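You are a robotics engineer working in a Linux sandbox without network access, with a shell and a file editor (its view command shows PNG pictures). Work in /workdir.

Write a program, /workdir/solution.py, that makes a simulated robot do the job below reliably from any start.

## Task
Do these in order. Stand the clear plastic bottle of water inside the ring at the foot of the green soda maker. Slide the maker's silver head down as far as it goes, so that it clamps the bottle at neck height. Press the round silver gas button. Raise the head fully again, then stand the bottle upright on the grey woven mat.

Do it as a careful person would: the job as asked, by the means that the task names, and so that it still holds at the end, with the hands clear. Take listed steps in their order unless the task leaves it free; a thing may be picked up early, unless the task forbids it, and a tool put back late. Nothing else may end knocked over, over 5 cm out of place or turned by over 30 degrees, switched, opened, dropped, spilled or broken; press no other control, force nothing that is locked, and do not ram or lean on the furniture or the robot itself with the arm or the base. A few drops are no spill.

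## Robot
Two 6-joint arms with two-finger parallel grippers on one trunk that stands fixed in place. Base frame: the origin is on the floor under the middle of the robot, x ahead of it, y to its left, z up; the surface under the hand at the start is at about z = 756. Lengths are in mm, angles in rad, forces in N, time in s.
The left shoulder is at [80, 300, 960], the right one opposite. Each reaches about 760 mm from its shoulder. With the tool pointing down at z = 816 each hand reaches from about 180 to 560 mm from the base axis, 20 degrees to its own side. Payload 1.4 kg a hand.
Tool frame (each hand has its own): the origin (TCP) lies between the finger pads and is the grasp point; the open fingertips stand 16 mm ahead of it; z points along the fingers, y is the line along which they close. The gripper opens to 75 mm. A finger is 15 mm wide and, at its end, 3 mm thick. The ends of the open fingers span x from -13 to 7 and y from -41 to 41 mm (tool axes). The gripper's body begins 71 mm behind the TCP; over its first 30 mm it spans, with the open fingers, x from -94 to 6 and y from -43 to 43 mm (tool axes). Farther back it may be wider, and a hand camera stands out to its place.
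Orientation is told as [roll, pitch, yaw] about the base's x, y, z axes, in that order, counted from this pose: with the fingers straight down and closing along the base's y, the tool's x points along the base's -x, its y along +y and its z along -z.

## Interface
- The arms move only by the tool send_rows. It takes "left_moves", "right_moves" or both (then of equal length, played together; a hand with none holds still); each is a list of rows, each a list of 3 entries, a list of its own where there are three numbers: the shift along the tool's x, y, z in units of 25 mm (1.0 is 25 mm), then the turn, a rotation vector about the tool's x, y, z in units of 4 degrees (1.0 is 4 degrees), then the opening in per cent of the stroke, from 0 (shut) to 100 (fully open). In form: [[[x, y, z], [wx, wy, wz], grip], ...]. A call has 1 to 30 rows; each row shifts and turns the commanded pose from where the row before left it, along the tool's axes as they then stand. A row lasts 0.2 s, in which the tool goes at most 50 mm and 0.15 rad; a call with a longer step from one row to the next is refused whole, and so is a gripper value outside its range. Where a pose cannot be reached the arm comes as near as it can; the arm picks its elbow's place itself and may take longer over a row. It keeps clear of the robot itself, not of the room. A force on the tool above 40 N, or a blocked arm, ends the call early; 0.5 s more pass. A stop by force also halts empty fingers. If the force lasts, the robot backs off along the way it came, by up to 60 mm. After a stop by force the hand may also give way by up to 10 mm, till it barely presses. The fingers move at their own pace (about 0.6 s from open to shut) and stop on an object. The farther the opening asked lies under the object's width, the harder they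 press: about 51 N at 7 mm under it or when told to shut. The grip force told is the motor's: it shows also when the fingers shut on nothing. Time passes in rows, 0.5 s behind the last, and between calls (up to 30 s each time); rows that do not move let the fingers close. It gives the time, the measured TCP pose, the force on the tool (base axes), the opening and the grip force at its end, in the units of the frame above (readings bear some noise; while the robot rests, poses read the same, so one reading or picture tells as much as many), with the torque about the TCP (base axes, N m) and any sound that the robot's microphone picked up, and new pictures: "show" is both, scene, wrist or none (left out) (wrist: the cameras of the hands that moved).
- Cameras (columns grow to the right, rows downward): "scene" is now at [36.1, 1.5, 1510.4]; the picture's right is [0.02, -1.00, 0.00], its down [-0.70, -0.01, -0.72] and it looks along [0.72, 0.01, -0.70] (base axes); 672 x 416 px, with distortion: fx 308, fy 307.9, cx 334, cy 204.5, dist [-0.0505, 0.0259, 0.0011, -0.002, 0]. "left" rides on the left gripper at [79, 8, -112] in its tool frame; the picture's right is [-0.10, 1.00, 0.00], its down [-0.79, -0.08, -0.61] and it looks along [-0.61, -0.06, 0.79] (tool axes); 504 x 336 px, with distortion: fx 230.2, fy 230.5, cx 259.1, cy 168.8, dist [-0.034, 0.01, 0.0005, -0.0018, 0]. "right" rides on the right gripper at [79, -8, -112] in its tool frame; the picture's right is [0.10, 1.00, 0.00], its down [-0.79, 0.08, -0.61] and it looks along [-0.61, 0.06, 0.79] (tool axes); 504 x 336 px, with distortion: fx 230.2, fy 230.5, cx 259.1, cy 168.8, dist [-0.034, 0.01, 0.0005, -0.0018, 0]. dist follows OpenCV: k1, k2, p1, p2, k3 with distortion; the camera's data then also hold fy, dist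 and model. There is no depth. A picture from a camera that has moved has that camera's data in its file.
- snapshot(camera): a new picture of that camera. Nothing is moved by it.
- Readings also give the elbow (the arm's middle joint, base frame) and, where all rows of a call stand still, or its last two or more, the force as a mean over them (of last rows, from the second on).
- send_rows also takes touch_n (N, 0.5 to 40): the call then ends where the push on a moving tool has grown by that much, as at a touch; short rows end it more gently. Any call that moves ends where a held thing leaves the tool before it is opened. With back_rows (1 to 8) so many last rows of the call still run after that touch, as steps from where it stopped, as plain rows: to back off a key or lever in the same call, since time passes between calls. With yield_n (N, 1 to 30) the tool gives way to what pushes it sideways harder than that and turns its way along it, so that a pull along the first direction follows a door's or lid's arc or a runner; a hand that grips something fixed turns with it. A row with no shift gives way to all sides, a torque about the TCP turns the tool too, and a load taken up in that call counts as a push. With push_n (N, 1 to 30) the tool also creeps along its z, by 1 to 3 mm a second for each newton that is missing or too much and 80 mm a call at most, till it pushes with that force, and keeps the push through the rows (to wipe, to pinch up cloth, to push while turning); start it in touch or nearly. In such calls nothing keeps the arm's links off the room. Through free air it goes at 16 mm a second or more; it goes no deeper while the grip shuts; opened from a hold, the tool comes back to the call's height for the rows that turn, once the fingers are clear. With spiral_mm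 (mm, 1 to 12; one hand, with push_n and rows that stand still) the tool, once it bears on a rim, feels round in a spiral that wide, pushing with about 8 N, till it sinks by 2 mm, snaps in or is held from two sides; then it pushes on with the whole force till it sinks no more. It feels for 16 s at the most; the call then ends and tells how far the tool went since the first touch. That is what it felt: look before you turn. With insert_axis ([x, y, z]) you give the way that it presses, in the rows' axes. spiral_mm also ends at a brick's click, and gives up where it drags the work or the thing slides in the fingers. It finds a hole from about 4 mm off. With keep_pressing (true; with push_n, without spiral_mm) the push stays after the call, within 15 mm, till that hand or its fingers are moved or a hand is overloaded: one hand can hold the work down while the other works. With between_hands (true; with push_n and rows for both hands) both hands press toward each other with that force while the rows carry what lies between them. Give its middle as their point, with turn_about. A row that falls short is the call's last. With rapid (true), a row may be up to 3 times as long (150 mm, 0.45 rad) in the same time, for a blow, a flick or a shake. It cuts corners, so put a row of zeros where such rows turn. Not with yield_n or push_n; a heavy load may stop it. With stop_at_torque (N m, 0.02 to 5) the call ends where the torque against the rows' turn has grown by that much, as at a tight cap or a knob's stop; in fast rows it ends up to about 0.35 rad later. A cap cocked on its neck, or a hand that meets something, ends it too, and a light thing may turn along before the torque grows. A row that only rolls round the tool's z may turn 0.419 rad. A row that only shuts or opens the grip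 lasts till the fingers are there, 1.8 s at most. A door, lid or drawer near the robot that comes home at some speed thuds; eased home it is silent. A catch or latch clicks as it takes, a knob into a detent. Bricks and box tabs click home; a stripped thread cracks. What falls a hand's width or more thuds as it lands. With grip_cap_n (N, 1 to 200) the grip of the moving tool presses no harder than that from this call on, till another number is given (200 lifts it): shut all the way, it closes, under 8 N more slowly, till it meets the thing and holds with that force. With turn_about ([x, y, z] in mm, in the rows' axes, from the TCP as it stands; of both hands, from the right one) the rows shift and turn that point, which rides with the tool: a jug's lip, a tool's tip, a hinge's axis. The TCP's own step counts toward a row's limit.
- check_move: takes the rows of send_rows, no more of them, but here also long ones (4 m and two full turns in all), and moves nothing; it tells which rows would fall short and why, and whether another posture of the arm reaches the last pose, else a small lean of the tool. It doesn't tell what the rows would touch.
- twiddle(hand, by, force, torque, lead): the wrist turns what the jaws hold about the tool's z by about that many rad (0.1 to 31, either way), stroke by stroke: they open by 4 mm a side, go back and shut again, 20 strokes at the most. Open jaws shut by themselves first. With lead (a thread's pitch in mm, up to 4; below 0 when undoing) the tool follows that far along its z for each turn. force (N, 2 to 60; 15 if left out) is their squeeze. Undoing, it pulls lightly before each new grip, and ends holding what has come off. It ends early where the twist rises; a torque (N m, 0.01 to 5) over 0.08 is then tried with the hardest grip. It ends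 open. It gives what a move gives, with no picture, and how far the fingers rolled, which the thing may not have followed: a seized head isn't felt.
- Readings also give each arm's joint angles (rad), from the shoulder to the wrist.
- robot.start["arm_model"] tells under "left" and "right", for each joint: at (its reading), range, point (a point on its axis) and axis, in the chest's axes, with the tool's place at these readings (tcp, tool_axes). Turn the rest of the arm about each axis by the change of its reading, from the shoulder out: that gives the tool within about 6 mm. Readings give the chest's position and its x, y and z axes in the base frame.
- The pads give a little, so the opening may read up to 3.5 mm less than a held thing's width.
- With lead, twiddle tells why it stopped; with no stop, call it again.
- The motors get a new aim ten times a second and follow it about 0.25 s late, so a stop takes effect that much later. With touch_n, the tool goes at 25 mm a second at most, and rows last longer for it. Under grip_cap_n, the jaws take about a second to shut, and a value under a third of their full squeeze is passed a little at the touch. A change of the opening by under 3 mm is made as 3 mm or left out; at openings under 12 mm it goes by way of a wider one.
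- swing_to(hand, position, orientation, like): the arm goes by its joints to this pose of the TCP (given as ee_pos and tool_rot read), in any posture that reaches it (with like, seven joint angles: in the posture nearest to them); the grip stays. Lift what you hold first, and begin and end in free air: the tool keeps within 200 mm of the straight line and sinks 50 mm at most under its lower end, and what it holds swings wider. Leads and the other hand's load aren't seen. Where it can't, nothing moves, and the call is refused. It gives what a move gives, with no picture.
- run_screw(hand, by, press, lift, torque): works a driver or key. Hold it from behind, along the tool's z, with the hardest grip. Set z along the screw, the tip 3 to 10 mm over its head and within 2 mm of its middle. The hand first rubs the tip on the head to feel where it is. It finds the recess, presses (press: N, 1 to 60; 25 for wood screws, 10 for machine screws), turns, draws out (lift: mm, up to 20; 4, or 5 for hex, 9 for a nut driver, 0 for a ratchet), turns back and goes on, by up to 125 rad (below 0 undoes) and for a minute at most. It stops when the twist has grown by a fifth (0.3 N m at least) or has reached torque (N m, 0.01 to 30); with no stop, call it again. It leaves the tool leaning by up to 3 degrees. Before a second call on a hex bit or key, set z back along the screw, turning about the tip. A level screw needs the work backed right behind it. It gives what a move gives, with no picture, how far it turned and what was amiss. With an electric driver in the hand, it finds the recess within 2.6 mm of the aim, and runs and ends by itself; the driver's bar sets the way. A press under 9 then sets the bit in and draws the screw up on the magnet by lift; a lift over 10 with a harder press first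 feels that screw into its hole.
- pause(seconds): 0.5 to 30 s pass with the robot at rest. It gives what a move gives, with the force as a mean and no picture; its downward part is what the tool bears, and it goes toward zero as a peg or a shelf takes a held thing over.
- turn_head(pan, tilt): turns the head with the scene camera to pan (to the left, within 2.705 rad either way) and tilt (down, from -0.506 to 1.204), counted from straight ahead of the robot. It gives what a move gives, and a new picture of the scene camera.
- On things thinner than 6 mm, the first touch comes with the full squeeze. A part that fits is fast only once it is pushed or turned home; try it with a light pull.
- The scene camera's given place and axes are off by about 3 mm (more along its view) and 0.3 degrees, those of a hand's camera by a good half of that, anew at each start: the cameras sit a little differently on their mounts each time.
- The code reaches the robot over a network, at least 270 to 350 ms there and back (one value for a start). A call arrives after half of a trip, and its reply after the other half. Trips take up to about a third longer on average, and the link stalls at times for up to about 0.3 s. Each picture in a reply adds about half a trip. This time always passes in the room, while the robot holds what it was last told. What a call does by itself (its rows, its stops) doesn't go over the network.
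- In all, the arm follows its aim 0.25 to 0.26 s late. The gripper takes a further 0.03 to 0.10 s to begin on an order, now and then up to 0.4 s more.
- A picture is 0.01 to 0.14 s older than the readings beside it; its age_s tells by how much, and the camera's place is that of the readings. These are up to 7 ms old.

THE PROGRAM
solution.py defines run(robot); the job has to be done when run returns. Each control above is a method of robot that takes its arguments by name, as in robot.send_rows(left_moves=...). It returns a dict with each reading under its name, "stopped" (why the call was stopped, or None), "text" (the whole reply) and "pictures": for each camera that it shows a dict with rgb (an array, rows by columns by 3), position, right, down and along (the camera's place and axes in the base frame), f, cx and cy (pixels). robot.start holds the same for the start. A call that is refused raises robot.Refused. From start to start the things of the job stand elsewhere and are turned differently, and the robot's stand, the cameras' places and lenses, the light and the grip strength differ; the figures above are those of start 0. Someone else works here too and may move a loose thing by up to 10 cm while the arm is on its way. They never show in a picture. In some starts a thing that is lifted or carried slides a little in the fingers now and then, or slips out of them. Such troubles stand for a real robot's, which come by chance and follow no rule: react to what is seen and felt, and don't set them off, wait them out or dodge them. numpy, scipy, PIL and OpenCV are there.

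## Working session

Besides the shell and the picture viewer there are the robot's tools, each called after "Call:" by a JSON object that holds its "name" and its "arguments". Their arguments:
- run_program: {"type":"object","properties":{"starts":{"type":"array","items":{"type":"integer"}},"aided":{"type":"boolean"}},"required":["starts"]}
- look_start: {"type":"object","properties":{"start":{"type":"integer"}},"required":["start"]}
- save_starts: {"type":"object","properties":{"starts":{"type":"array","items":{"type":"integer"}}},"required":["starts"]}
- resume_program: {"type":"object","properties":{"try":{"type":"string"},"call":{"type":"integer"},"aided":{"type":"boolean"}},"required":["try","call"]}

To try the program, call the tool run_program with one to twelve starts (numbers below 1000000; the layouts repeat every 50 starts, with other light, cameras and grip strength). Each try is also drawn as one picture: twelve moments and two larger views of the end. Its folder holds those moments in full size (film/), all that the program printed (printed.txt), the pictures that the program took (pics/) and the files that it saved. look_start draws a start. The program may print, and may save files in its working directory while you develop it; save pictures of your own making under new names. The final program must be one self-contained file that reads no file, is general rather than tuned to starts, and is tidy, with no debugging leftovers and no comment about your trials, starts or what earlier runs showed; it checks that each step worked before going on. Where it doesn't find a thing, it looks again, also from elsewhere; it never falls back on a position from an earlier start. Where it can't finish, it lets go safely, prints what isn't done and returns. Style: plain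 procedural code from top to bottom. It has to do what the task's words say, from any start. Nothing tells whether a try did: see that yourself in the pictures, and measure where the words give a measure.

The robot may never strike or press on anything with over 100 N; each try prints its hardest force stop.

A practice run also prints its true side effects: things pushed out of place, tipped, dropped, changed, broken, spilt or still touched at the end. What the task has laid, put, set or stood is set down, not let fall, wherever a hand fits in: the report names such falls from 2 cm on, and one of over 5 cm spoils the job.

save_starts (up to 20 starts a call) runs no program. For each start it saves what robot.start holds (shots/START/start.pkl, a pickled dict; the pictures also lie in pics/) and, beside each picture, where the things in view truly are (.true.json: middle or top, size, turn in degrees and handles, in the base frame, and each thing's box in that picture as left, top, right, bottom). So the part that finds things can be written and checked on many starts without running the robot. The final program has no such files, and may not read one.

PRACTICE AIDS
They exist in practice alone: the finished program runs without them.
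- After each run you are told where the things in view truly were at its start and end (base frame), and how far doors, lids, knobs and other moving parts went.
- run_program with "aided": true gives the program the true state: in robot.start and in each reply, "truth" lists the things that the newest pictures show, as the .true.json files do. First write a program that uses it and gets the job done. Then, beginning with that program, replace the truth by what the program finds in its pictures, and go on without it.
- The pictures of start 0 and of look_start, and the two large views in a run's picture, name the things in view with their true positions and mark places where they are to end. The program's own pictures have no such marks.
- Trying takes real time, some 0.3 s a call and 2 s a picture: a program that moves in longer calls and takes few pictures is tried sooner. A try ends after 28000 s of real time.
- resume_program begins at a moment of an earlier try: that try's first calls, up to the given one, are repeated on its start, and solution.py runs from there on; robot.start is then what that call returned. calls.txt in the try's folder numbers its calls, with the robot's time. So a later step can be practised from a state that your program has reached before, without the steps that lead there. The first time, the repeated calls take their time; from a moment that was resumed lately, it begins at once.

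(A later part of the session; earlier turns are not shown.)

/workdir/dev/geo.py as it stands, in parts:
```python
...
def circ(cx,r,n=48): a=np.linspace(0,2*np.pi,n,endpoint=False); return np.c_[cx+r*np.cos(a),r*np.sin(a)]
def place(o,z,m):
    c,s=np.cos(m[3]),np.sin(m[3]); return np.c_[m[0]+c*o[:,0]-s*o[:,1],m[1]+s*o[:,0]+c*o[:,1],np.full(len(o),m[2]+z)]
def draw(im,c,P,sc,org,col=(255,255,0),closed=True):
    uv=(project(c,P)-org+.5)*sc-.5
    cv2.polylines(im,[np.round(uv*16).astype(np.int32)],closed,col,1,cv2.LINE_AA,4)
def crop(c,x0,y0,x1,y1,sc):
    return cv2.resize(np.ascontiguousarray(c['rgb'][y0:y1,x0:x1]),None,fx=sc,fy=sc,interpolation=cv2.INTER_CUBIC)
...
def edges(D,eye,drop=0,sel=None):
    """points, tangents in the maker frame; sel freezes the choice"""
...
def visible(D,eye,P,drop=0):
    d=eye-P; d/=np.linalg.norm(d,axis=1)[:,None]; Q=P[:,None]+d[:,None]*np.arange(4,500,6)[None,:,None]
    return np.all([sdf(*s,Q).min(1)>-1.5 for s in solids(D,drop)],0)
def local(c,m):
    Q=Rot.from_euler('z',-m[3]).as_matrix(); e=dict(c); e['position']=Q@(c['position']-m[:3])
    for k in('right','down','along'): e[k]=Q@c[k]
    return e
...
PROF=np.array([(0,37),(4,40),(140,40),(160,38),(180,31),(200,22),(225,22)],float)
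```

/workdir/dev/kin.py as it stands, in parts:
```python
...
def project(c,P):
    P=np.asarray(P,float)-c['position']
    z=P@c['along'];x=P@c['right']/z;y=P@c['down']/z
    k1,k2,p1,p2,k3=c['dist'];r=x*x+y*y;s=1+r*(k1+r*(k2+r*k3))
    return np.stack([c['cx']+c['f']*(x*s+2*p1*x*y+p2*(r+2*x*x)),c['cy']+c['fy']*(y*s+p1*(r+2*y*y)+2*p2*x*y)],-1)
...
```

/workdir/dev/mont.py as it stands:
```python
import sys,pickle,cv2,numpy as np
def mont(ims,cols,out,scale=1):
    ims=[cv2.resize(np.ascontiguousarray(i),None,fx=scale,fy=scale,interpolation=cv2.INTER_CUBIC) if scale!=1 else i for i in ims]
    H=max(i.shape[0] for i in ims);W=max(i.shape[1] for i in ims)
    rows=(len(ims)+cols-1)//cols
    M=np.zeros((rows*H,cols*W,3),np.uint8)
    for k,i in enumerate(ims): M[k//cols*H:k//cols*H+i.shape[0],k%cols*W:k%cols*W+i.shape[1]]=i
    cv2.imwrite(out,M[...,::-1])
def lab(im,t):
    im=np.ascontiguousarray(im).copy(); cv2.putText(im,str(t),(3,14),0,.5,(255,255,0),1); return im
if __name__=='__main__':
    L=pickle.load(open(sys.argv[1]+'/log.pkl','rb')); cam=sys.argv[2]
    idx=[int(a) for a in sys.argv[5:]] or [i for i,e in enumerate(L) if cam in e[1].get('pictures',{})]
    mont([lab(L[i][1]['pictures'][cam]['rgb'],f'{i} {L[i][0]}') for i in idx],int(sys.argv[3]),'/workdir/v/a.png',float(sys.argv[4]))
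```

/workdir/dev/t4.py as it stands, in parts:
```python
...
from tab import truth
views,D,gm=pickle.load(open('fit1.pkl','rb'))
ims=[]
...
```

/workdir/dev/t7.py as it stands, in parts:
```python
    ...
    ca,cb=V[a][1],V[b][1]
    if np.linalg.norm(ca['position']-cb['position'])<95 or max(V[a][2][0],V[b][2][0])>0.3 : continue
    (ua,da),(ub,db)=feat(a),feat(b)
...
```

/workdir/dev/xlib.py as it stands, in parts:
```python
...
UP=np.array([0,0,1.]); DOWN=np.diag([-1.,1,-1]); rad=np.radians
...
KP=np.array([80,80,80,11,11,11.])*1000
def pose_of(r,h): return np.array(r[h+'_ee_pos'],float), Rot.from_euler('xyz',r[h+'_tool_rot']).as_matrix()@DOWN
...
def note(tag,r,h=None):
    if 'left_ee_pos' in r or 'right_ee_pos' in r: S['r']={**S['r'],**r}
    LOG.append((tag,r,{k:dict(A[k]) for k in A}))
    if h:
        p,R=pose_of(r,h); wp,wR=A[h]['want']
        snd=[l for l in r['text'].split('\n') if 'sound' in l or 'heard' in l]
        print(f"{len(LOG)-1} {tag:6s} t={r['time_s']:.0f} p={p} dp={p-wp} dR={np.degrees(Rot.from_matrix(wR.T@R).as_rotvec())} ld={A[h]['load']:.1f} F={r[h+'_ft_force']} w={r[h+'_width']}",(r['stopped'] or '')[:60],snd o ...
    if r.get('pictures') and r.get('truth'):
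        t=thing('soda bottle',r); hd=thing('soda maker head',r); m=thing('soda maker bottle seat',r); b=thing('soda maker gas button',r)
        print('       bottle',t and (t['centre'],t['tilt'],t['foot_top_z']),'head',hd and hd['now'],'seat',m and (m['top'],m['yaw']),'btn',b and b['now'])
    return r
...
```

```bash
cd /workdir/dev; cat > d1.py <<'E'
from geo import *
from mont import *
import glob
def logs(run): return {int(f.split('start')[1].split('/')[0]):pickle.load(open(f,'rb')) for f in sorted(glob.glob(f'/workdir/runs/{run}_start*/log.pkl'),key=lambda f:int(f.split('start')[1].split('/')[0]))}
def tr(L,i,name):
    for e in L[i::-1]:
        for x in e[1].get('truth') or []:
            if x['name']==name: return x
if __name__=='__main__':
  ims=[]
  for s,L in logs('012').items():
    for i,(t,r,a) in enumerate(L):
        if t==sys.argv[1]:
            c=r['pictures']['right']; im=c['rgb'].copy(); b=np.array(tr(L,i,'soda bottle')['centre'])-[0,0,112]
            for z,rr in PROF[2:]: draw(im,c,place(circ(0,rr),z,[*b,0]),1,(0,0))
            ims.append(lab(cv2.addWeighted(im,.4,c['rgb'],.6,0)[::-1,::-1],s))
  mont(ims,4,'../v/a.png')
E
python d1.py stand
```

```text
(no output)
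```

View /workdir/v/a.png

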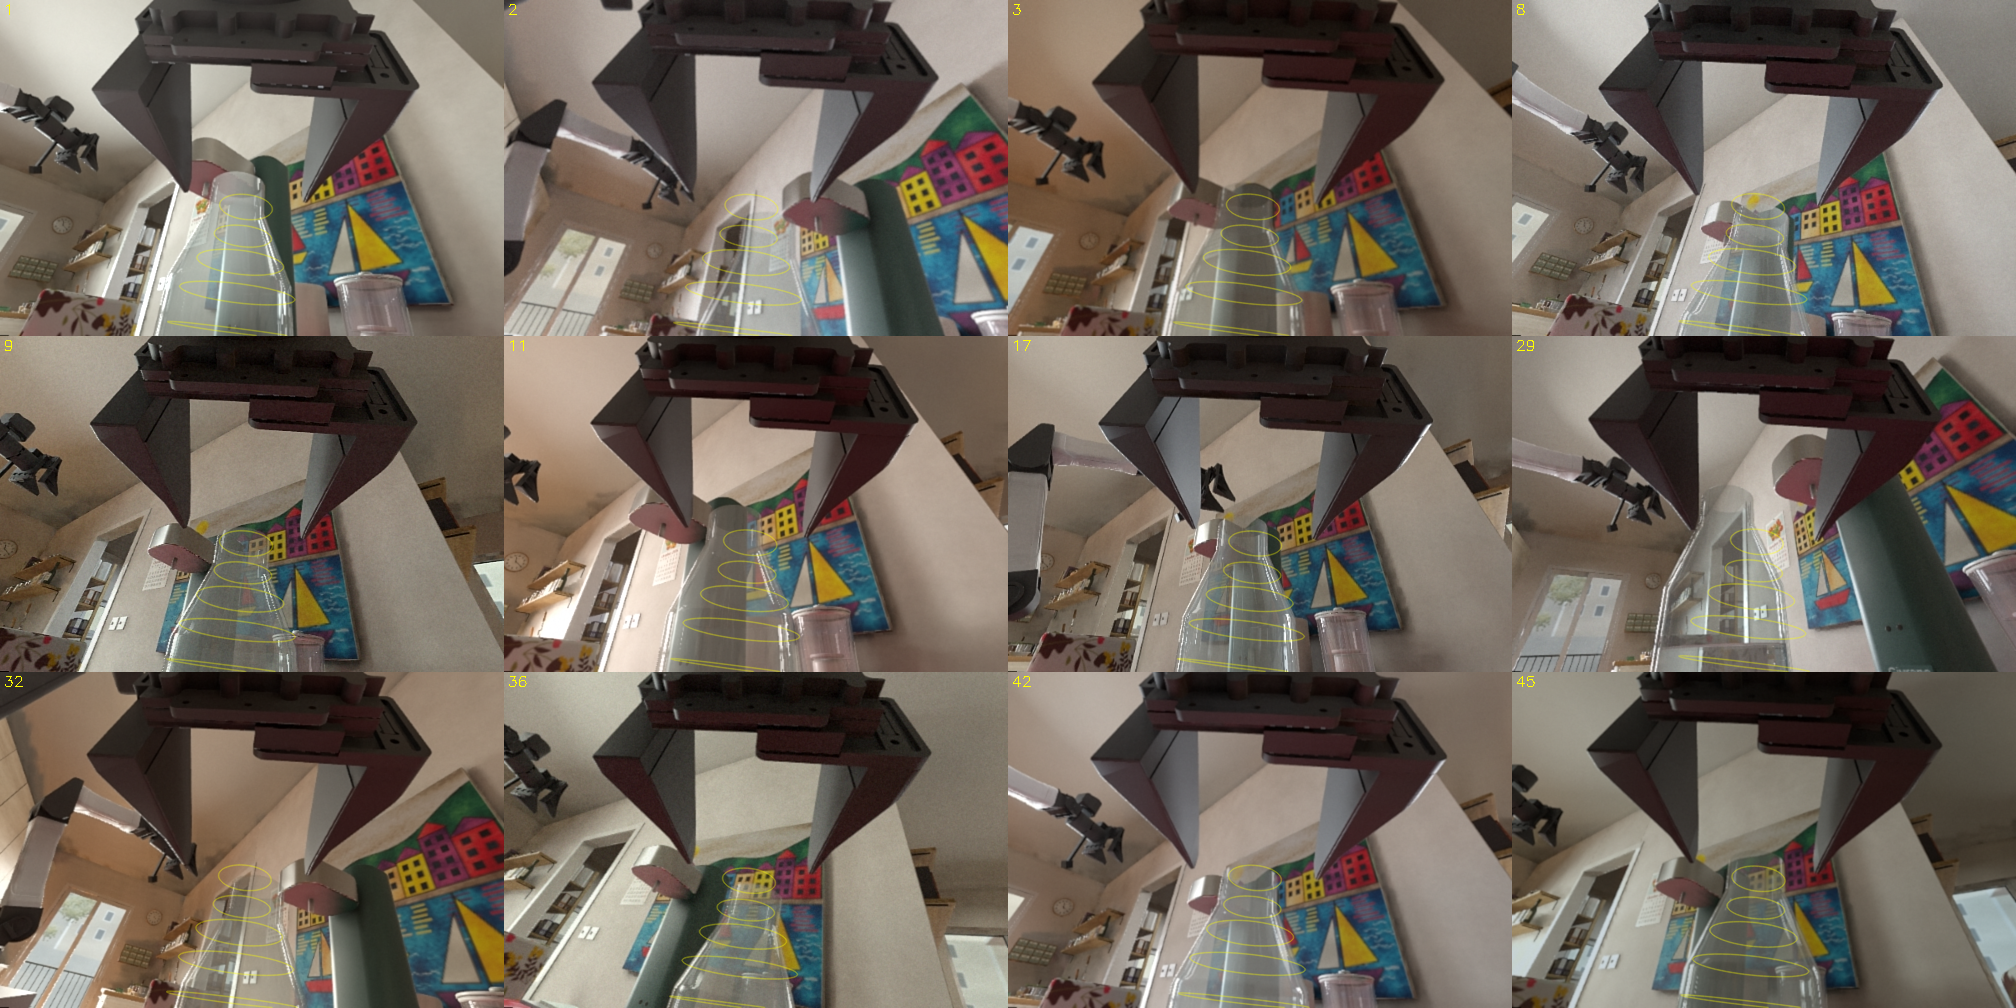

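```bash
cd /workdir/dev; python - <<'E'
from d1 import *
ims=[]
D=logs('012')
for s in (2,9,32,45,11,29):
    L=D[s]
    for i,(t,r,a) in enumerate(L):
        if t=='stand':
            c=r['pictures']['right']; ims.append(lab(crop(c,170,0,370,200,3)[::-1,::-1],s))
mont(ims,3,'../v/a.png')
E
```

```text
(no output)
```

View /workdir/v/a.png

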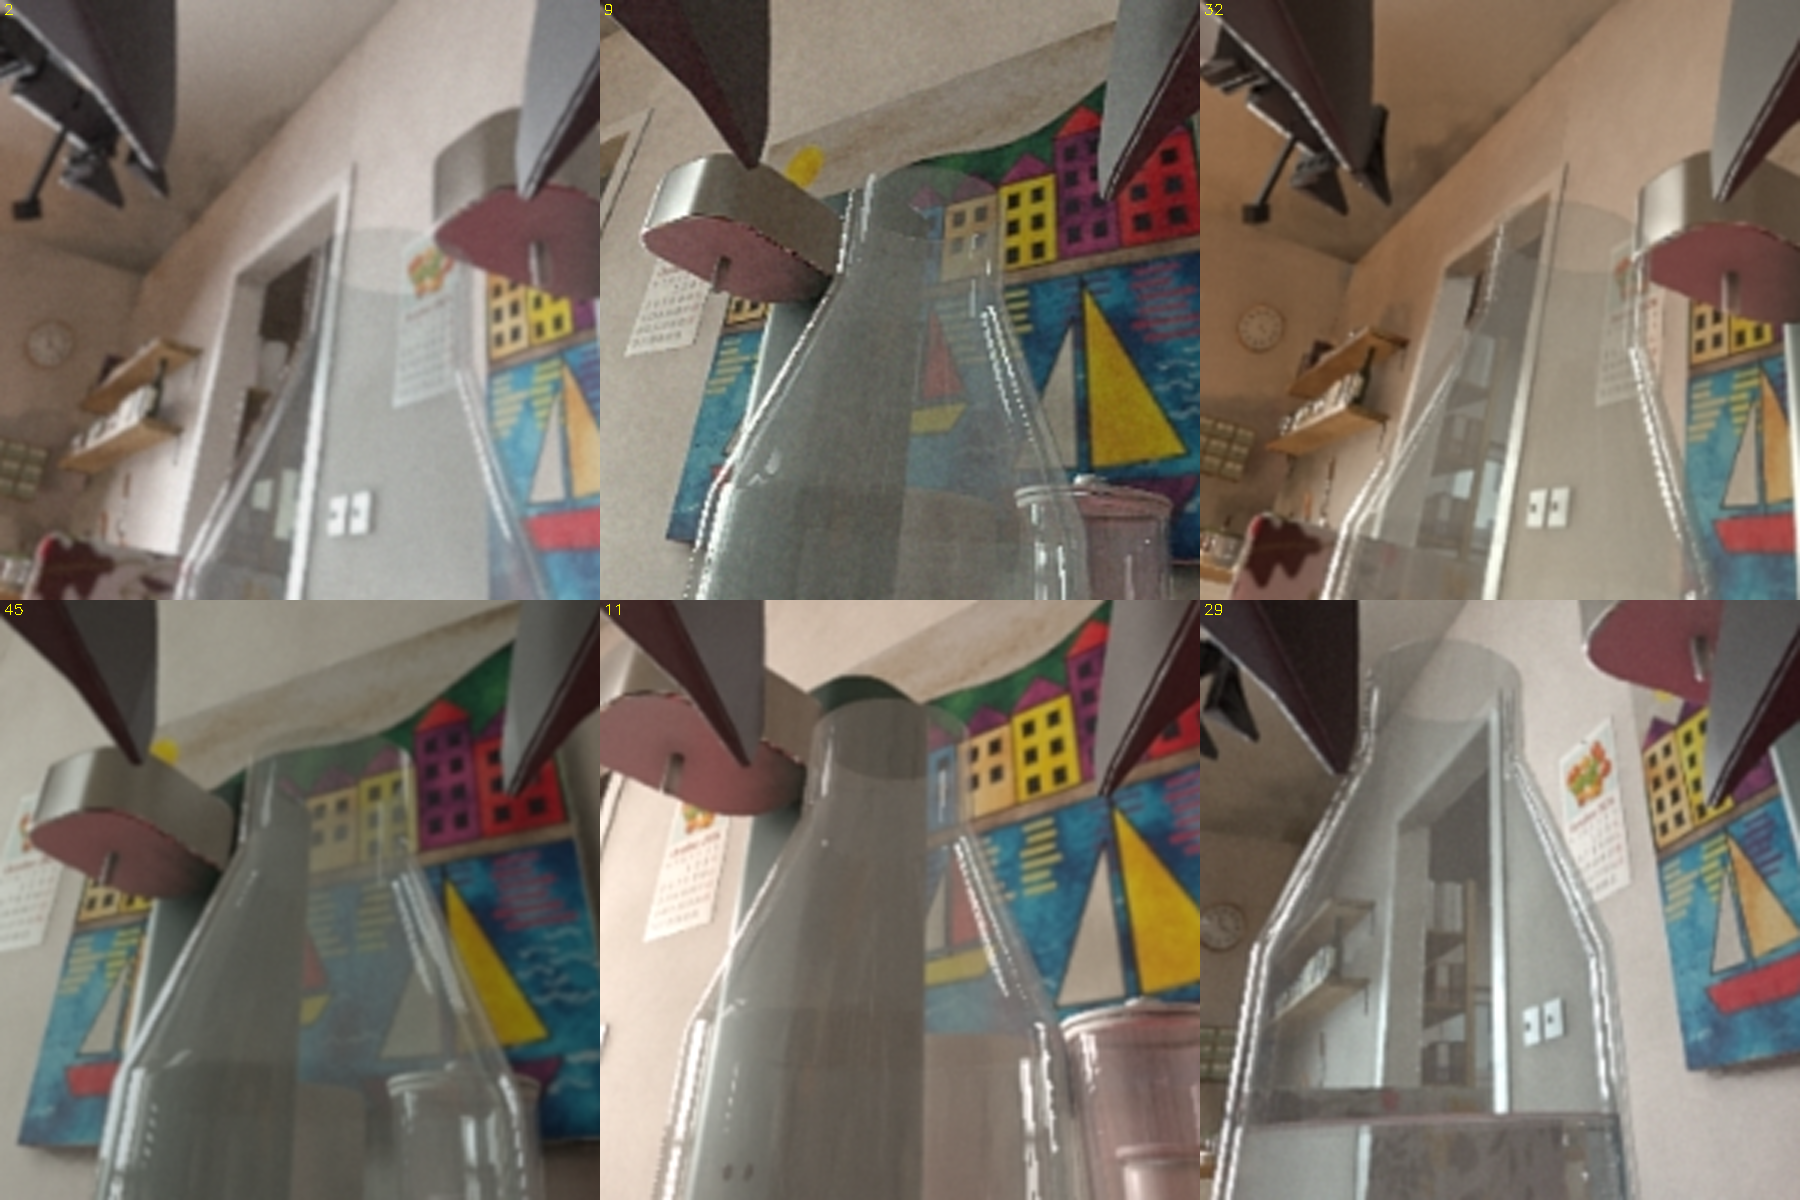

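```bash
cd /workdir/dev; python - <<'E'
from d1 import *
ims=[]
D=logs('012')
for s,L in D.items():
    for i,(t,r,a) in enumerate(L):
        if t=='stand':
            c=r['pictures']['right']; f=gaussian_filter(c['rgb'].astype(float),(.8,.8,0))
            ch=np.dstack([f[...,0]-f[...,1],(f[...,0]+f[...,1])/2-f[...,2]])
            g=np.median(ch[10:70,230:320].reshape(-1,2),0); print(s,g)
            F=np.log(4+np.linalg.norm(ch-g,axis=2))
            im=np.clip((F-1.3)/3*255,0,255).astype(np.uint8)
            ims.append(lab(cv2.resize(np.dstack([im]*3)[0:200,150:390][::-1,::-1],None,fx=2,fy=2),s))
mont(ims,4,'../v/a.png')
E
```

```text
1 [-5.1878539   5.17074013]
2 [0.97940852 4.25164778]
3 [ 4.71321399 11.68898597]
8 [-4.24210615  0.73340489]
9 [-1.15974974  6.70877527]
11 [ 7.65793789 12.80246015]
17 [-1.33740466  4.62505901]
29 [1.04914886 6.0074361 ]
32 [ 8.06579031 18.43779078]
36 [-1.21829272  9.84393466]
42 [-0.87060475  2.64417555]
45 [-0.90009892  6.95561313]
```

View /workdir/v/a.png

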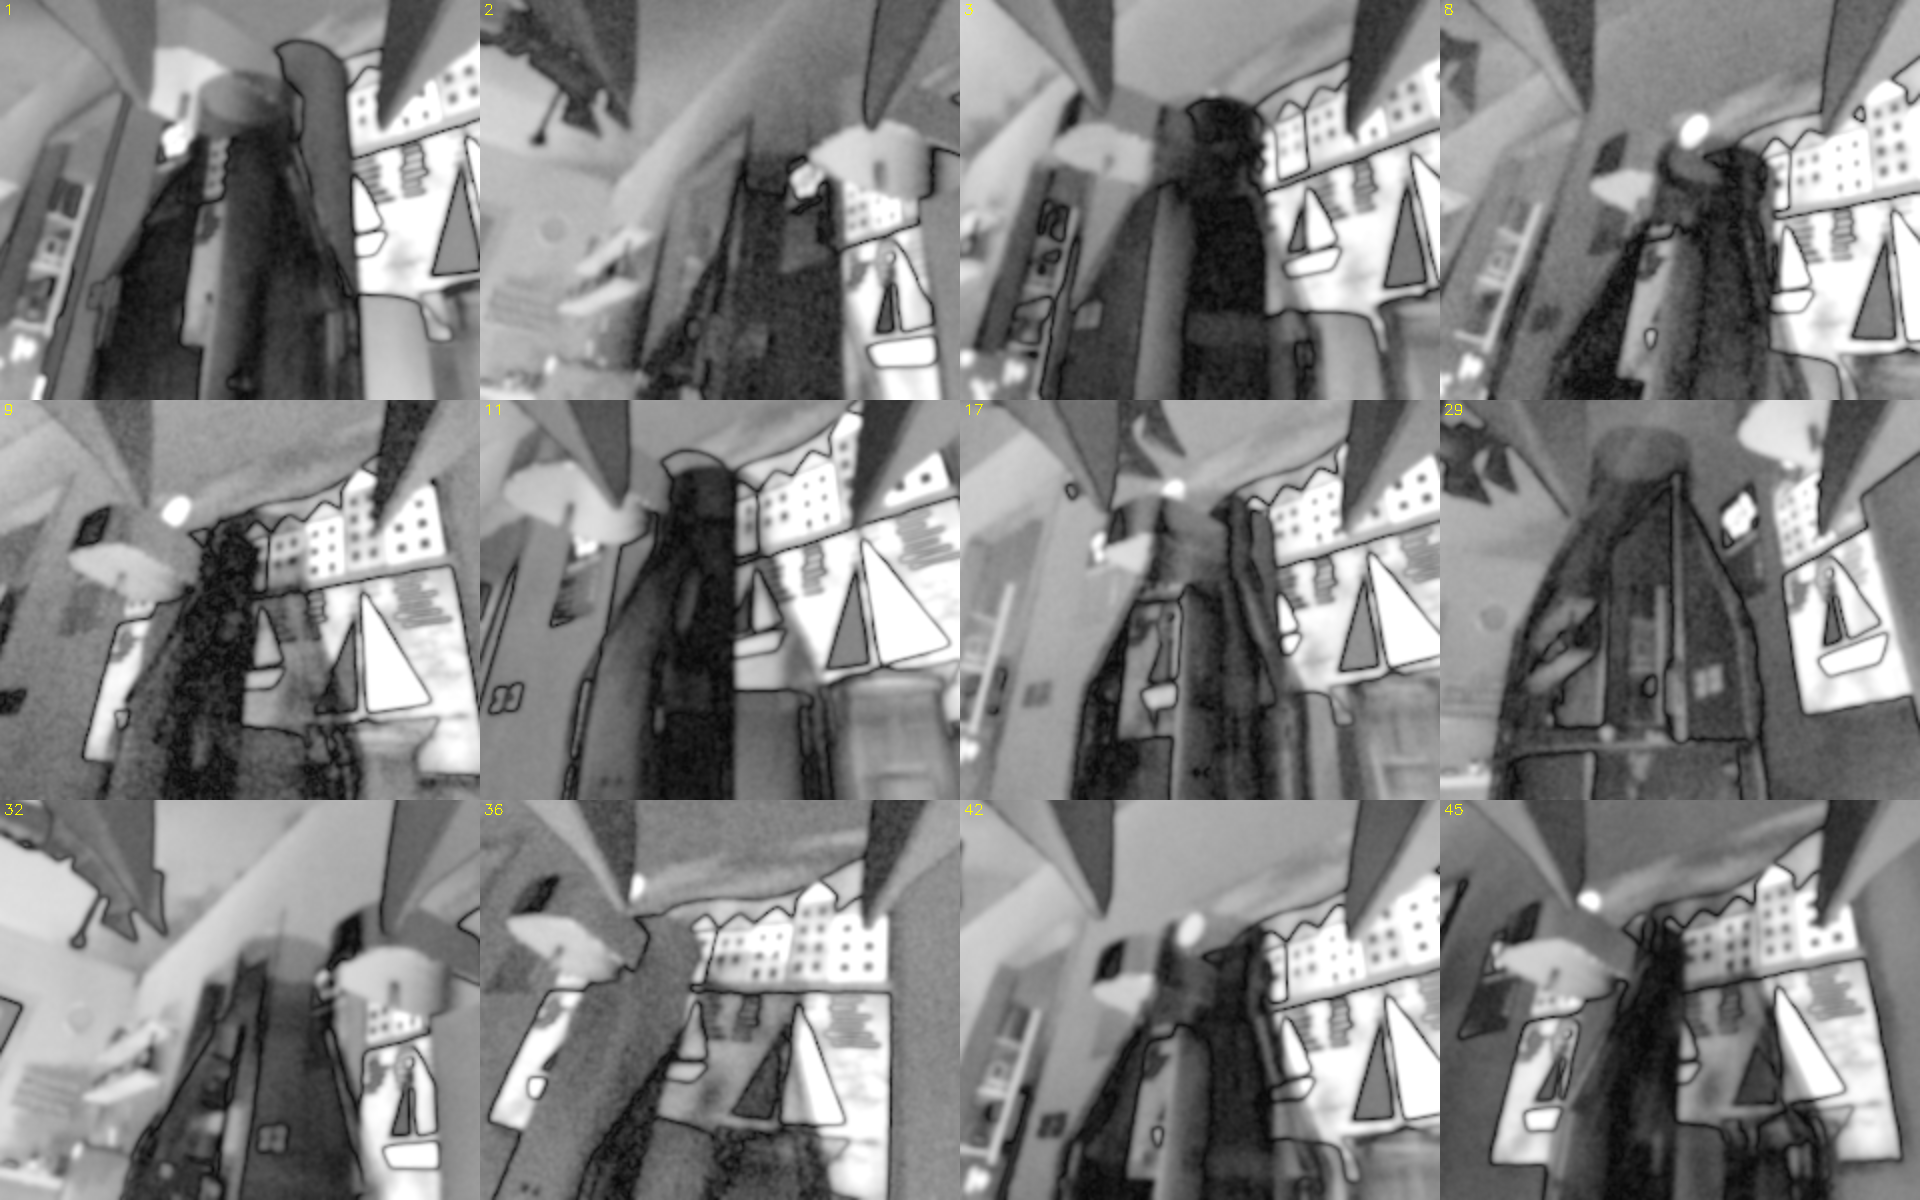

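```bash
cd /workdir/dev; cat > vis.py <<'E'
from d1 import *
import time
rng=np.random.default_rng(0)
def edge_field(rgb,wl=1.,wc=1.,blur=.9):
    f=rgb.astype(np.float32); r,g,b=f[...,0],f[...,1],f[...,2]; out=0
    for w,chs in ((wl,[(r+g+b)/3]),(wc,[r-g,(r+g)/2-b])):
        z=0; e=0
        for ch in chs:
            d=gaussian_filter(ch,blur,(0,1))+1j*gaussian_filter(ch,blur,(1,0)); z=z+d*d; e=e+np.abs(d)**2
        out=out+w*z/(cv2.dilate(e.astype(np.float32),np.ones((3,3)))+3*np.median(e))
    return out/(wl+wc)
PROFILE=np.array([(0,38),(3,40),(153,40),(200,21),(225,21)],float)
def bottle_outline(eye,step=4,prof=None,arcs=True):
    """outline in the bottle's frame as seen from eye"""
    prof=PROFILE if prof is None else prof
    P=[];T=[]; a0=np.arctan2(eye[1],eye[0]); d=np.hypot(eye[0],eye[1])
    for (z0,r0),(z1,r1) in zip(prof[1:],prof[2:]):
        k=(r1-r0)/(z1-z0); c=(r0+k*(eye[2]-z0))/d
        if abs(c)>=1: continue
        for a in (a0-np.arccos(c),a0+np.arccos(c)):
            u=np.array([np.cos(a),np.sin(a),0]); 
            for z in np.arange(z0+step/2,z1,step): P.append(u*(r0+k*(z-z0))+UP*z); T.append(u*k+UP)
    for z,r,span in ((225,prof[-1,1],np.pi),(1,prof[1,1]-.7,1.4)):
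        for a in a0+np.arange(-span,span,step/r)+step/r/2:
            P.append([r*np.cos(a),r*np.sin(a),z]); T.append([-np.sin(a),np.cos(a),0])
    return np.array(P),np.array(T)
def fit(cam,field,P,T,pivot,spread,n=20000,wt=None,prior=.01):
    """best shift and turn about the pivot"""
    d=project(cam,P+T)-project(cam,P); w=np.exp(-2j*np.arctan2(d[:,0],-d[:,1]))*(1 if wt is None else wt); w=w/np.abs(w).sum()
    F=np.dstack([field.real,field.imag]).astype(np.float32); spread=np.array(spread,float); X=rng.normal(size=(n,6))
    Q=(P-pivot)
    def score(X):
        D=X*spread; R=Rot.from_rotvec(D[:,3:]).as_matrix()
        uv=project(cam,np.einsum('nij,mj->nmi',R,Q)+pivot+D[:,None,:3]).astype(np.float32)
        v=cv2.remap(F,uv,None,cv2.INTER_LINEAR)
        return v[...,0]@w.real-v[...,1]@w.imag-prior*(X*X*(spread>0)).sum(1)/2
    for jit,keep in ((.2,150),(.12,60),(.08,30),(.05,20),(.03,10),(.02,10),(.01,5),(.01,1)):
        s=np.concatenate([score(x) for x in np.array_split(X,len(X)//4000+1)]); best=np.argsort(-s)[:keep]; top=X[best]
        X=np.vstack([top,np.repeat(top,20 if keep>50 else 40,0)+rng.normal(size=(keep*(20 if keep>50 else 40),6))*jit])
    return top[0]*spread,s[best[0]]
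def hand_bottle(c,foot,axis=UP,spread=(13,13,13,.06,.06,0),field=None,prof=None,n=20000):
    field=edge_field(c['rgb']) if field is None else field; neck=foot+axis*210
    for sp,nn in ((np.array(spread),n),(np.array(spread)*.3,3000)):
        R=Rot.align_vectors([axis],[UP])[0].as_matrix(); foot=neck-210*axis
        P,T=bottle_outline(R.T@(c['position']-foot),3,prof); P=P@R.T+foot; T=T@R.T
        uv=project(c,P); ok=(uv[:,1]>0)&(uv[:,1]<330)&((P-c['position'])@c['along']>30)
        d,s=fit(c,field,P[ok],T[ok],neck,sp,nn); neck=neck+d[:3]; axis=Rot.from_rotvec(d[3:]).apply(axis)
    R=Rot.align_vectors([axis],[UP])[0].as_matrix(); foot=neck-210*axis
    P,T=bottle_outline(R.T@(c['position']-foot),3,prof)
    return neck,axis,s,P@R.T+foot
def dots(im,c,P,sc=1,org=(0,0),col=(255,255,0)):
    P=P[(P-c['position'])@c['along']>30]
    for u in (project(c,P)-org+.5)*sc-.5:
        if abs(u).max()<3000: cv2.circle(im,tuple(np.round(u*16).astype(int).tolist()),12,col,-1,cv2.LINE_AA,4)
if __name__=='__main__':
    np.set_printoptions(precision=1,suppress=True)
    ims=[]
    for s,L in logs('012').items():
        o=[]
        for i,(t,r,a) in enumerate(L):
            if t in('stand','near'):
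                c=r['pictures']['right']; b=np.array(tr(L,9,'soda bottle')['centre'])-[0,0,112]; p,R=pose_of(r,'right'); t0=time.time()
                neck,axis,sc,P=hand_bottle(c,b)
                o.append(f'{t} {R.T@(neck-b-210*UP)} {np.degrees(R.T@axis)[1:]} {sc:.2f} {time.time()-t0:.1f}s')
                if t==sys.argv[1]:
                    im=crop(c,150,0,390,220,2); dots(im,c,P,2,(150,0)); ims.append(lab(im[::-1,::-1],s))
        print(s,*o)
    mont(ims,4,'../v/a.png')
E
python vis.py stand
```

```text
1 stand [ -9.2   6.2 -17.4] [ 2.  -4.7] 0.52 0.5s near [-12.7   7.7 -10.5] [ 0.9 -4.4] 0.45 0.5s
2 stand [ 10.3 -15.7   6. ] [-2.  -1.3] 0.30 0.5s near [ 13.2 -13.9   2.6] [-1.6 -1.4] 0.32 0.4s
3 stand [ -1.8   5.2 -14.3] [ 2.4 -3.2] 0.38 0.4s near [ -2.9   5.1 -10.3] [ 2.3 -1.4] 0.38 0.5s
8 stand [10.7 -3.8 -3.7] [-3. -2.] 0.34 0.5s near [ 9.6 -3.5 -3.2] [-2.5 -2.4] 0.37 0.4s
9 stand [-1.8  3.  -2.6] [ 1.4 -1.4] 0.30 0.5s near [-3.1  2.4 -1.4] [ 1.1 -5.4] 0.34 0.5s
11 stand [-18.7  14.8  -5.5] [ 6.5 -2.3] 0.39 0.4s near [ -8.8  10.1 -17.4] [3.  0.6] 0.34 0.5s
17 stand [-16.4  10.2   2.7] [ 4. -5.] 0.43 0.5s near [-13.7  11.    0.9] [ 4.  -5.5] 0.39 0.5s
29 stand [-28.3  25.3 -17.9] [ 7.8 -5. ] 0.43 0.5s near [-18.3  12.9  13.3] [ 5.9 -1.1] 0.30 0.4s
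32 stand [  2.1 -10.3   9.3] [-4.3  1.4] 0.37 0.5s near [ 7.5 -9.   1.3] [-4.  -1.4] 0.40 0.4s
36 stand [ 6.5 -4.2 10.2] [-5.5 -2. ] 0.36 0.5s near [ 5.3 -3.  11. ] [-3.9 -1.8] 0.33 0.5s
42 stand [  5.    3.2 -10.3] [ 1.  -1.2] 0.38 0.5s near [  3.9   1.7 -11.9] [ 0.9 -3.6] 0.42 0.5s
45 stand [-6.4 -0.1 -9. ] [ 3.1 -2.4] 0.39 0.5s near [ -5.5   2.8 -16.7] [ 2.9 -3.3] 0.43 0.4s
```

View /workdir/v/a.png

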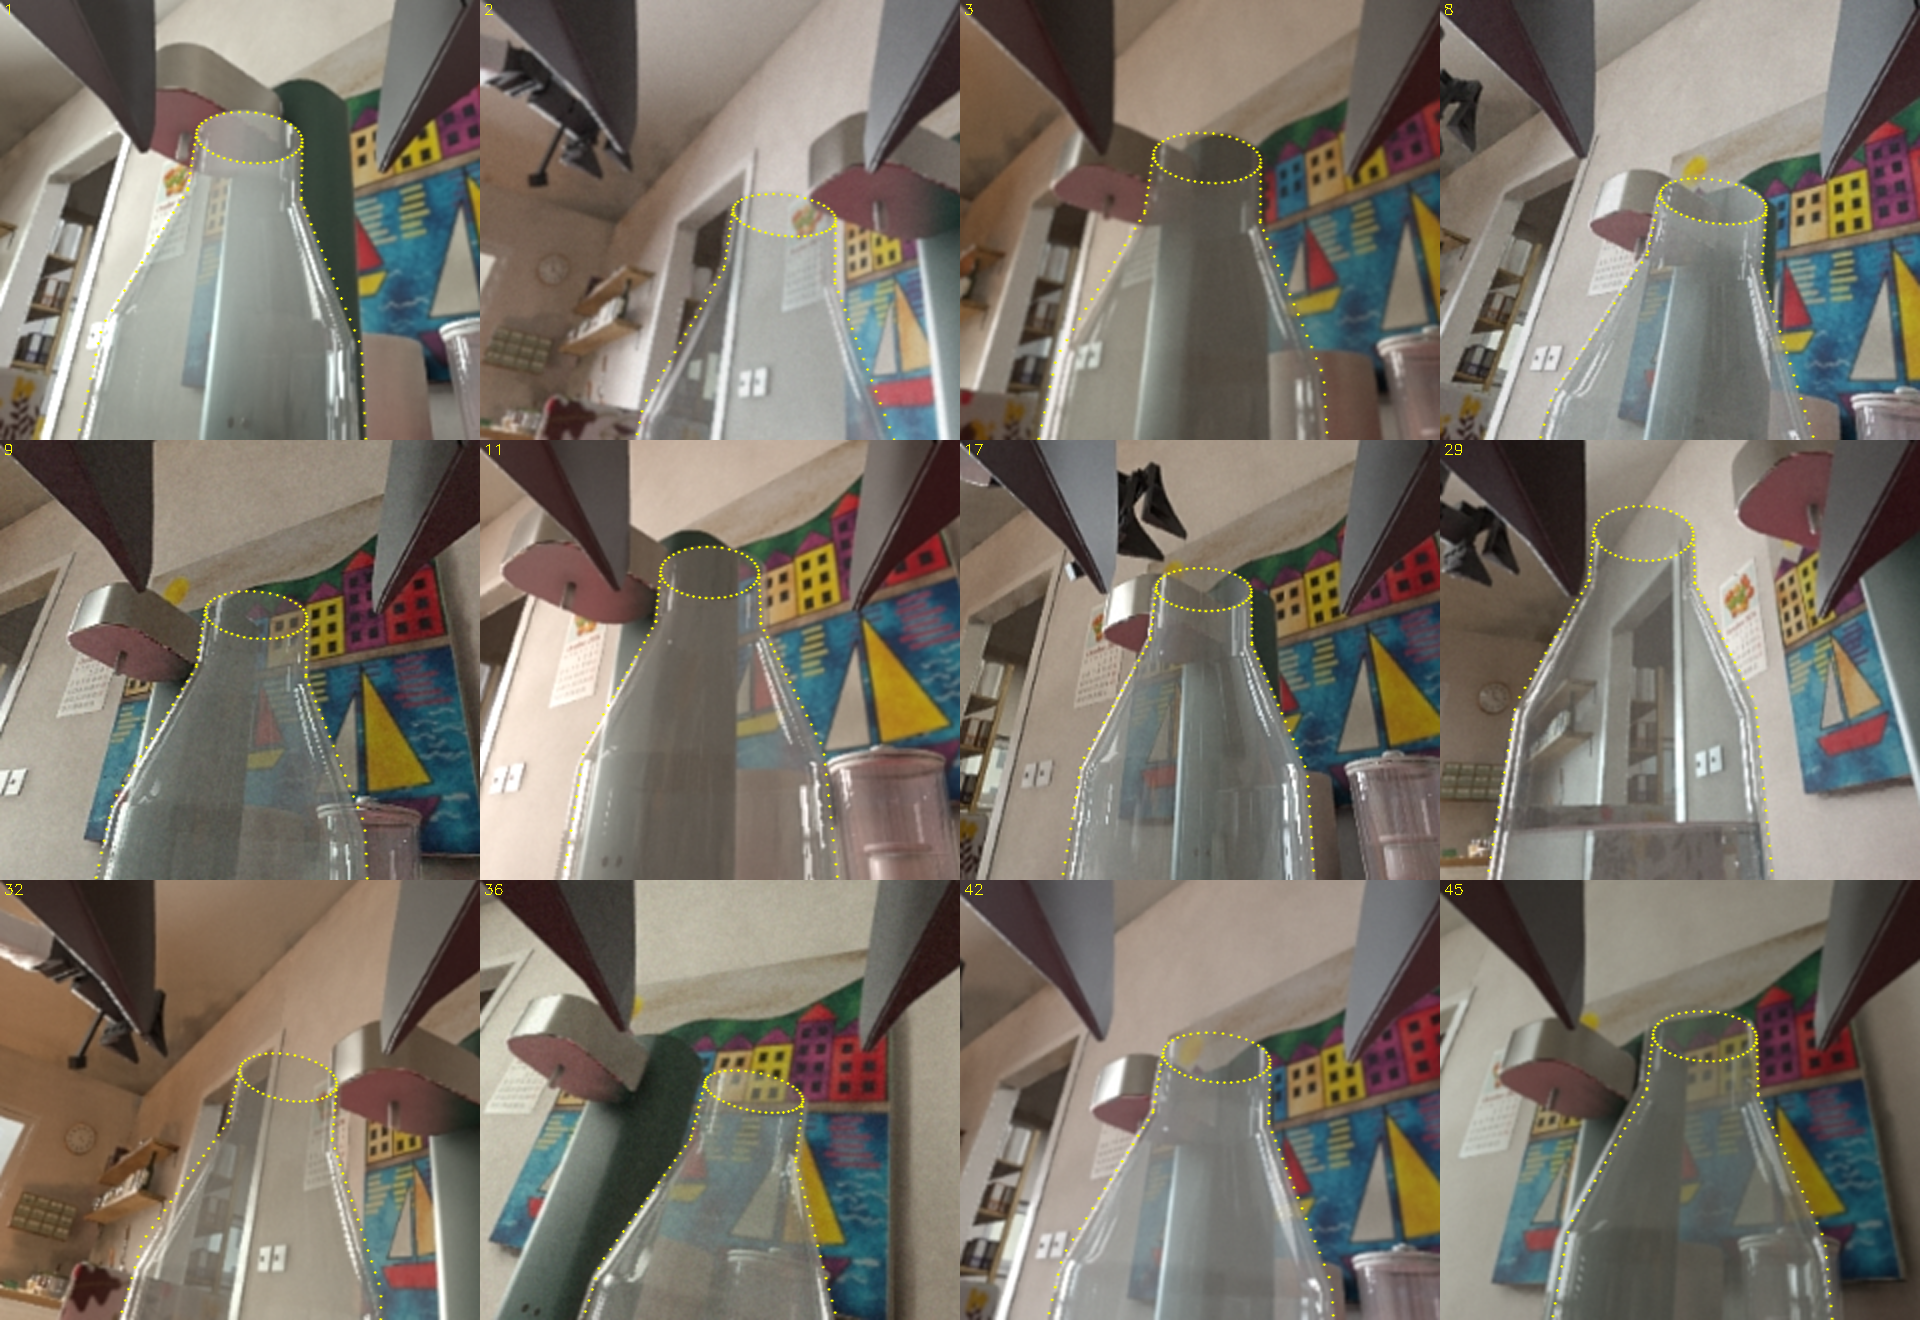

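```bash
cd /workdir/dev; cat > v2.py <<'E'
from vis import *
from xlib import ik as ik6, fk as fk6, lever, KP
np.set_printoptions(precision=1,suppress=True,linewidth=200)
D=pickle.load(open('fit1.pkl','rb'))[1]
def maker_outline(c,m,drop=.8,D=D):
    e=local(c,m); P,T,k,_=edges(D,e['position'],drop); ok=visible(D,e['position'],P,drop); P,T=P[ok],T[ok]
    Q=Rot.from_euler('z',m[3]).as_matrix(); return P@Q.T+m[:3],T@Q.T
def inview(c,P,pad=0):
    uv=project(c,P); h,w=c['rgb'].shape[:2]; d=P-c['position']
    return (uv[:,0]>pad)&(uv[:,0]<w-pad)&(uv[:,1]>pad)&(uv[:,1]<h-pad)&(d@c['along']>.5*np.linalg.norm(d,axis=1))
def inv_move(c,d,pivot):
    Q=Rot.from_rotvec(d[3:]).as_matrix().T; e=dict(c); e['position']=pivot+Q@(c['position']-pivot-d[:3])
    for k in('right','down','along'): e[k]=Q@c[k]
    return e
def true_cam(c,m,b,pivot,n=60000):
    F=edge_field(c['rgb']); e=c
    for sp,nn in ((np.array([13,13,13,.06,.06,.06]),n),(np.array([4,4,4,.02,.02,.02]),10000),(np.array([2,2,2,.01,.01,.01]),4000)):
        P,T=maker_outline(e,m)
        if b is not None:
            P2,T2=bottle_outline(e['position']-b,6); P=np.vstack([P,P2+b]); T=np.vstack([T,T2])
        ok=inview(e,P); d,s=fit(e,F,P[ok],T[ok],pivot,sp,nn); e=inv_move(e,d,pivot)
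    return e,s,P[ok]
def axes(c): return np.c_[c['right'],c['down'],c['along']]
def true_tool(c,e,p,R):
    Q=axes(e)@axes(c).T; return e['position']+Q@(p-c['position']),Q@R
if __name__=='__main__':
    print(D); ims=[]; G={}
    for s,L in logs('012').items():
        st=tr(L,9,'soda maker bottle seat'); m=np.r_[st['top'],np.radians(st['yaw']+90)]; b=np.array(tr(L,9,'soda bottle')['centre'])-[0,0,112]
        for i,(t,r,a) in enumerate(L):
            if t in('stand','near','maker'):
                c=r['pictures']['right']; p,R=pose_of(r,'right')
                e,sc,P=true_cam(c,m,b if t!='maker' else None,p+60*R[:,2]); pt,Rt=true_tool(c,e,p,R); G[s,t]=(c,e,p,R,pt,Rt,m,b,sc)
                print(s,t,f'{sc:.2f}','dp',pt-p,'dq',np.degrees(ik6('right',pt,Rt)-ik6('right',p,R)),'j5',np.degrees(ik6('right',p,R)[4]).round())
                if t=='maker': im=c['rgb'].copy(); dots(im,e,P); ims.append(lab(im[::-1,::-1],s))
    mont(ims,4,'../v/a.png'); pickle.dump(G,open('gt12.pkl','wb'))
E
python v2.py
```

```text
{'bc': 53, 'bl': 115, 'bw': 65, 'br': np.float64(41.67326232291141), 'bh': np.float64(19.512552126865835), 'cc': 118, 'cl': np.float64(44.04600489615983), 'cw': np.float64(49.93604277804182), 'cr': np.float64(28.35582845974349), 'ct': 370, 'hc': np.float64(12.321711630590242), 'hl': np.float64(59.911369971004966), 'hw': np.float64(44.344861057673675), 'hr': np.float64(29.636712227876544), 'h0': np.float64(285.9859457554869), 'h1': np.float64(329.358289884898), 'tr': np.float64(19.208319754632374), 'tt': 377, 'nl': 20}
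1 stand 0.41 dp [  7.8   0.5 -16.3] dq [ 1.   4.1 -0.7 -1.1 -1.8 -0.6] j5 69.0
1 near 0.35 dp [  8.4  -1.9 -18.2] dq [ 0.4  4.  -1.1 -0.3 -1.3 -1.3] j5 59.0
1 maker 0.44 dp [  6.8   1.5 -16. ] dq [ 1.4  1.7 -0.9  3.9 -2.6 -2.7] j5 52.0
2 stand 0.41 dp [-22.    2.    6.4] dq [-0.6 -6.8  4.9 -0.7  0.3  0.5] j5 71.0
2 near 0.33 dp [-19.1  -1.1   7.1] dq [-0.4 -4.4  4.3 -2.6  0.9  0.2] j5 59.0
2 maker 0.46 dp [-23.1   2.4  12.6] dq [ 0.8 -6.2  3.1  0.1 -0.6  1.9] j5 40.0
3 stand 0.38 dp [ 7.1 -3.6 -7.6] dq [-0.2  2.6 -2.   0.7 -0.1  1.9] j5 70.0
3 near 0.36 dp [ 6.7  0.5 -8.7] dq [ 0.4  2.2 -1.4  0.3 -1.2  1.8] j5 62.0
3 maker 0.47 dp [ 3.6  3.7 -9.1] dq [ 1.2  1.  -1.6  3.8 -2.7  0.3] j5 31.0
8 stand 0.35 dp [-9.   0.1  3. ] dq [ -1.4   1.5   3.9 -12.9  -0.2   4.4] j5 77.0
8 near 0.33 dp [-8.  -3.3  0.5] dq [-1.3  1.4  3.5 -9.3 -0.   1.6] j5 64.0
8 maker 0.43 dp [-10.4   4.9   7.3] dq [ 3.7 -3.4  1.4  0.9 -6.3 -1.5] j5 29.0
9 stand 0.34 dp [-6.7 -6.3 -9.9] dq [-2.1  4.6  2.1 -9.9  1.1  4. ] j5 69.0
9 near 0.29 dp [-2.2 -5.7 -8.4] dq [-1.2  3.6  1.4 -7.1  0.1  2.4] j5 60.0
9 maker 0.41 dp [-2.7 -7.  -7.9] dq [-1.2 -0.3  2.6 -2.7  0.8  0.2] j5 41.0
11 stand 0.41 dp [ 12.1  -4.3 -18.6] dq [ 0.4  4.8 -2.2 -1.  -2.2  3.5] j5 66.0
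11 near 0.34 dp [  9.4  -2.7 -16.5] dq [ 0.6  2.3 -1.8  3.2 -3.1  1.6] j5 58.0
11 maker 0.46 dp [  7.8   0.8 -15.6] dq [ 1.4  1.3 -0.7  3.8 -4.7  1.1] j5 51.0
17 stand 0.37 dp [  9.1 -10.8 -19.6] dq [-2.   2.9 -2.3  4.   2.1  0.8] j5 64.0
17 near 0.29 dp [  9.5 -10.7 -21.8] dq [-1.9  2.7 -2.   3.9  2.   0.6] j5 57.0
17 maker 0.44 dp [ 10.2  -9.1 -25.1] dq [-1.7  1.9 -0.6  3.4  2.   0.2] j5 48.0
29 stand 0.16 dp [15.1  4.6  2.8] dq [  0.8   9.7  -2.3 -19.   -1.   11.9] j5 69.0
29 near 0.19 dp [ 21.   -3.  -21.3] dq [-1.1  9.2 -5.1 -3.8  1.6  5. ] j5 59.0
29 maker 0.18 dp [22.2  1.4 -4.2] dq [ 0.1  6.1 -6.7  3.8  1.1  1.6] j5 51.0
32 stand 0.41 dp [-15.4  -3.    0.8] dq [-2.6 -2.6  3.3 -3.5  3.2 -1.9] j5 82.0
32 near 0.41 dp [-12.7  -1.4   2. ] dq [-0.9 -2.7  3.2 -2.5  1.4 -2.6] j5 69.0
32 maker 0.49 dp [-13.4   3.    7.2] dq [ 1.4 -4.   2.   0.5 -1.5 -1.9] j5 40.0
36 stand 0.39 dp [-17.2  -1.6   1.4] dq [ -3.6   1.3   4.1 -12.    3.5   0.5] j5 71.0
36 near 0.36 dp [-17.5  -3.2   1.4] dq [-2.9  0.5  4.5 -9.9  2.9 -1.3] j5 60.0
36 maker 0.42 dp [-14.2   0.5   7.8] dq [ 0.1 -4.6  2.6 -0.5 -0.  -3.7] j5 52.0
42 stand 0.34 dp [ 0.4 -2.2 -3. ] dq [ -0.6  10.2   2.8 -25.3  -1.8  13. ] j5 84.0
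42 near 0.30 dp [4.7 3.3 0.4] dq [ 2.   0.3  1.1 -2.8 -4.4  1.3] j5 70.0
42 maker 0.47 dp [-1.1  7.4 -0.2] dq [ 4.1 -0.9 -0.6  2.8 -8.   0. ] j5 29.0
45 stand 0.39 dp [ 5.   3.  -8.4] dq [ 1.4  6.   0.7 -9.7 -1.6  6.1] j5 82.0
45 near 0.36 dp [  8.7   2.  -14.1] dq [ 1.6  7.1 -0.4 -7.1 -1.6  3.3] j5 69.0
45 maker 0.45 dp [  8.3  -1.1 -15.3] dq [-0.1  3.2  0.4 -2.1  0.1  0.6] j5 52.0
```

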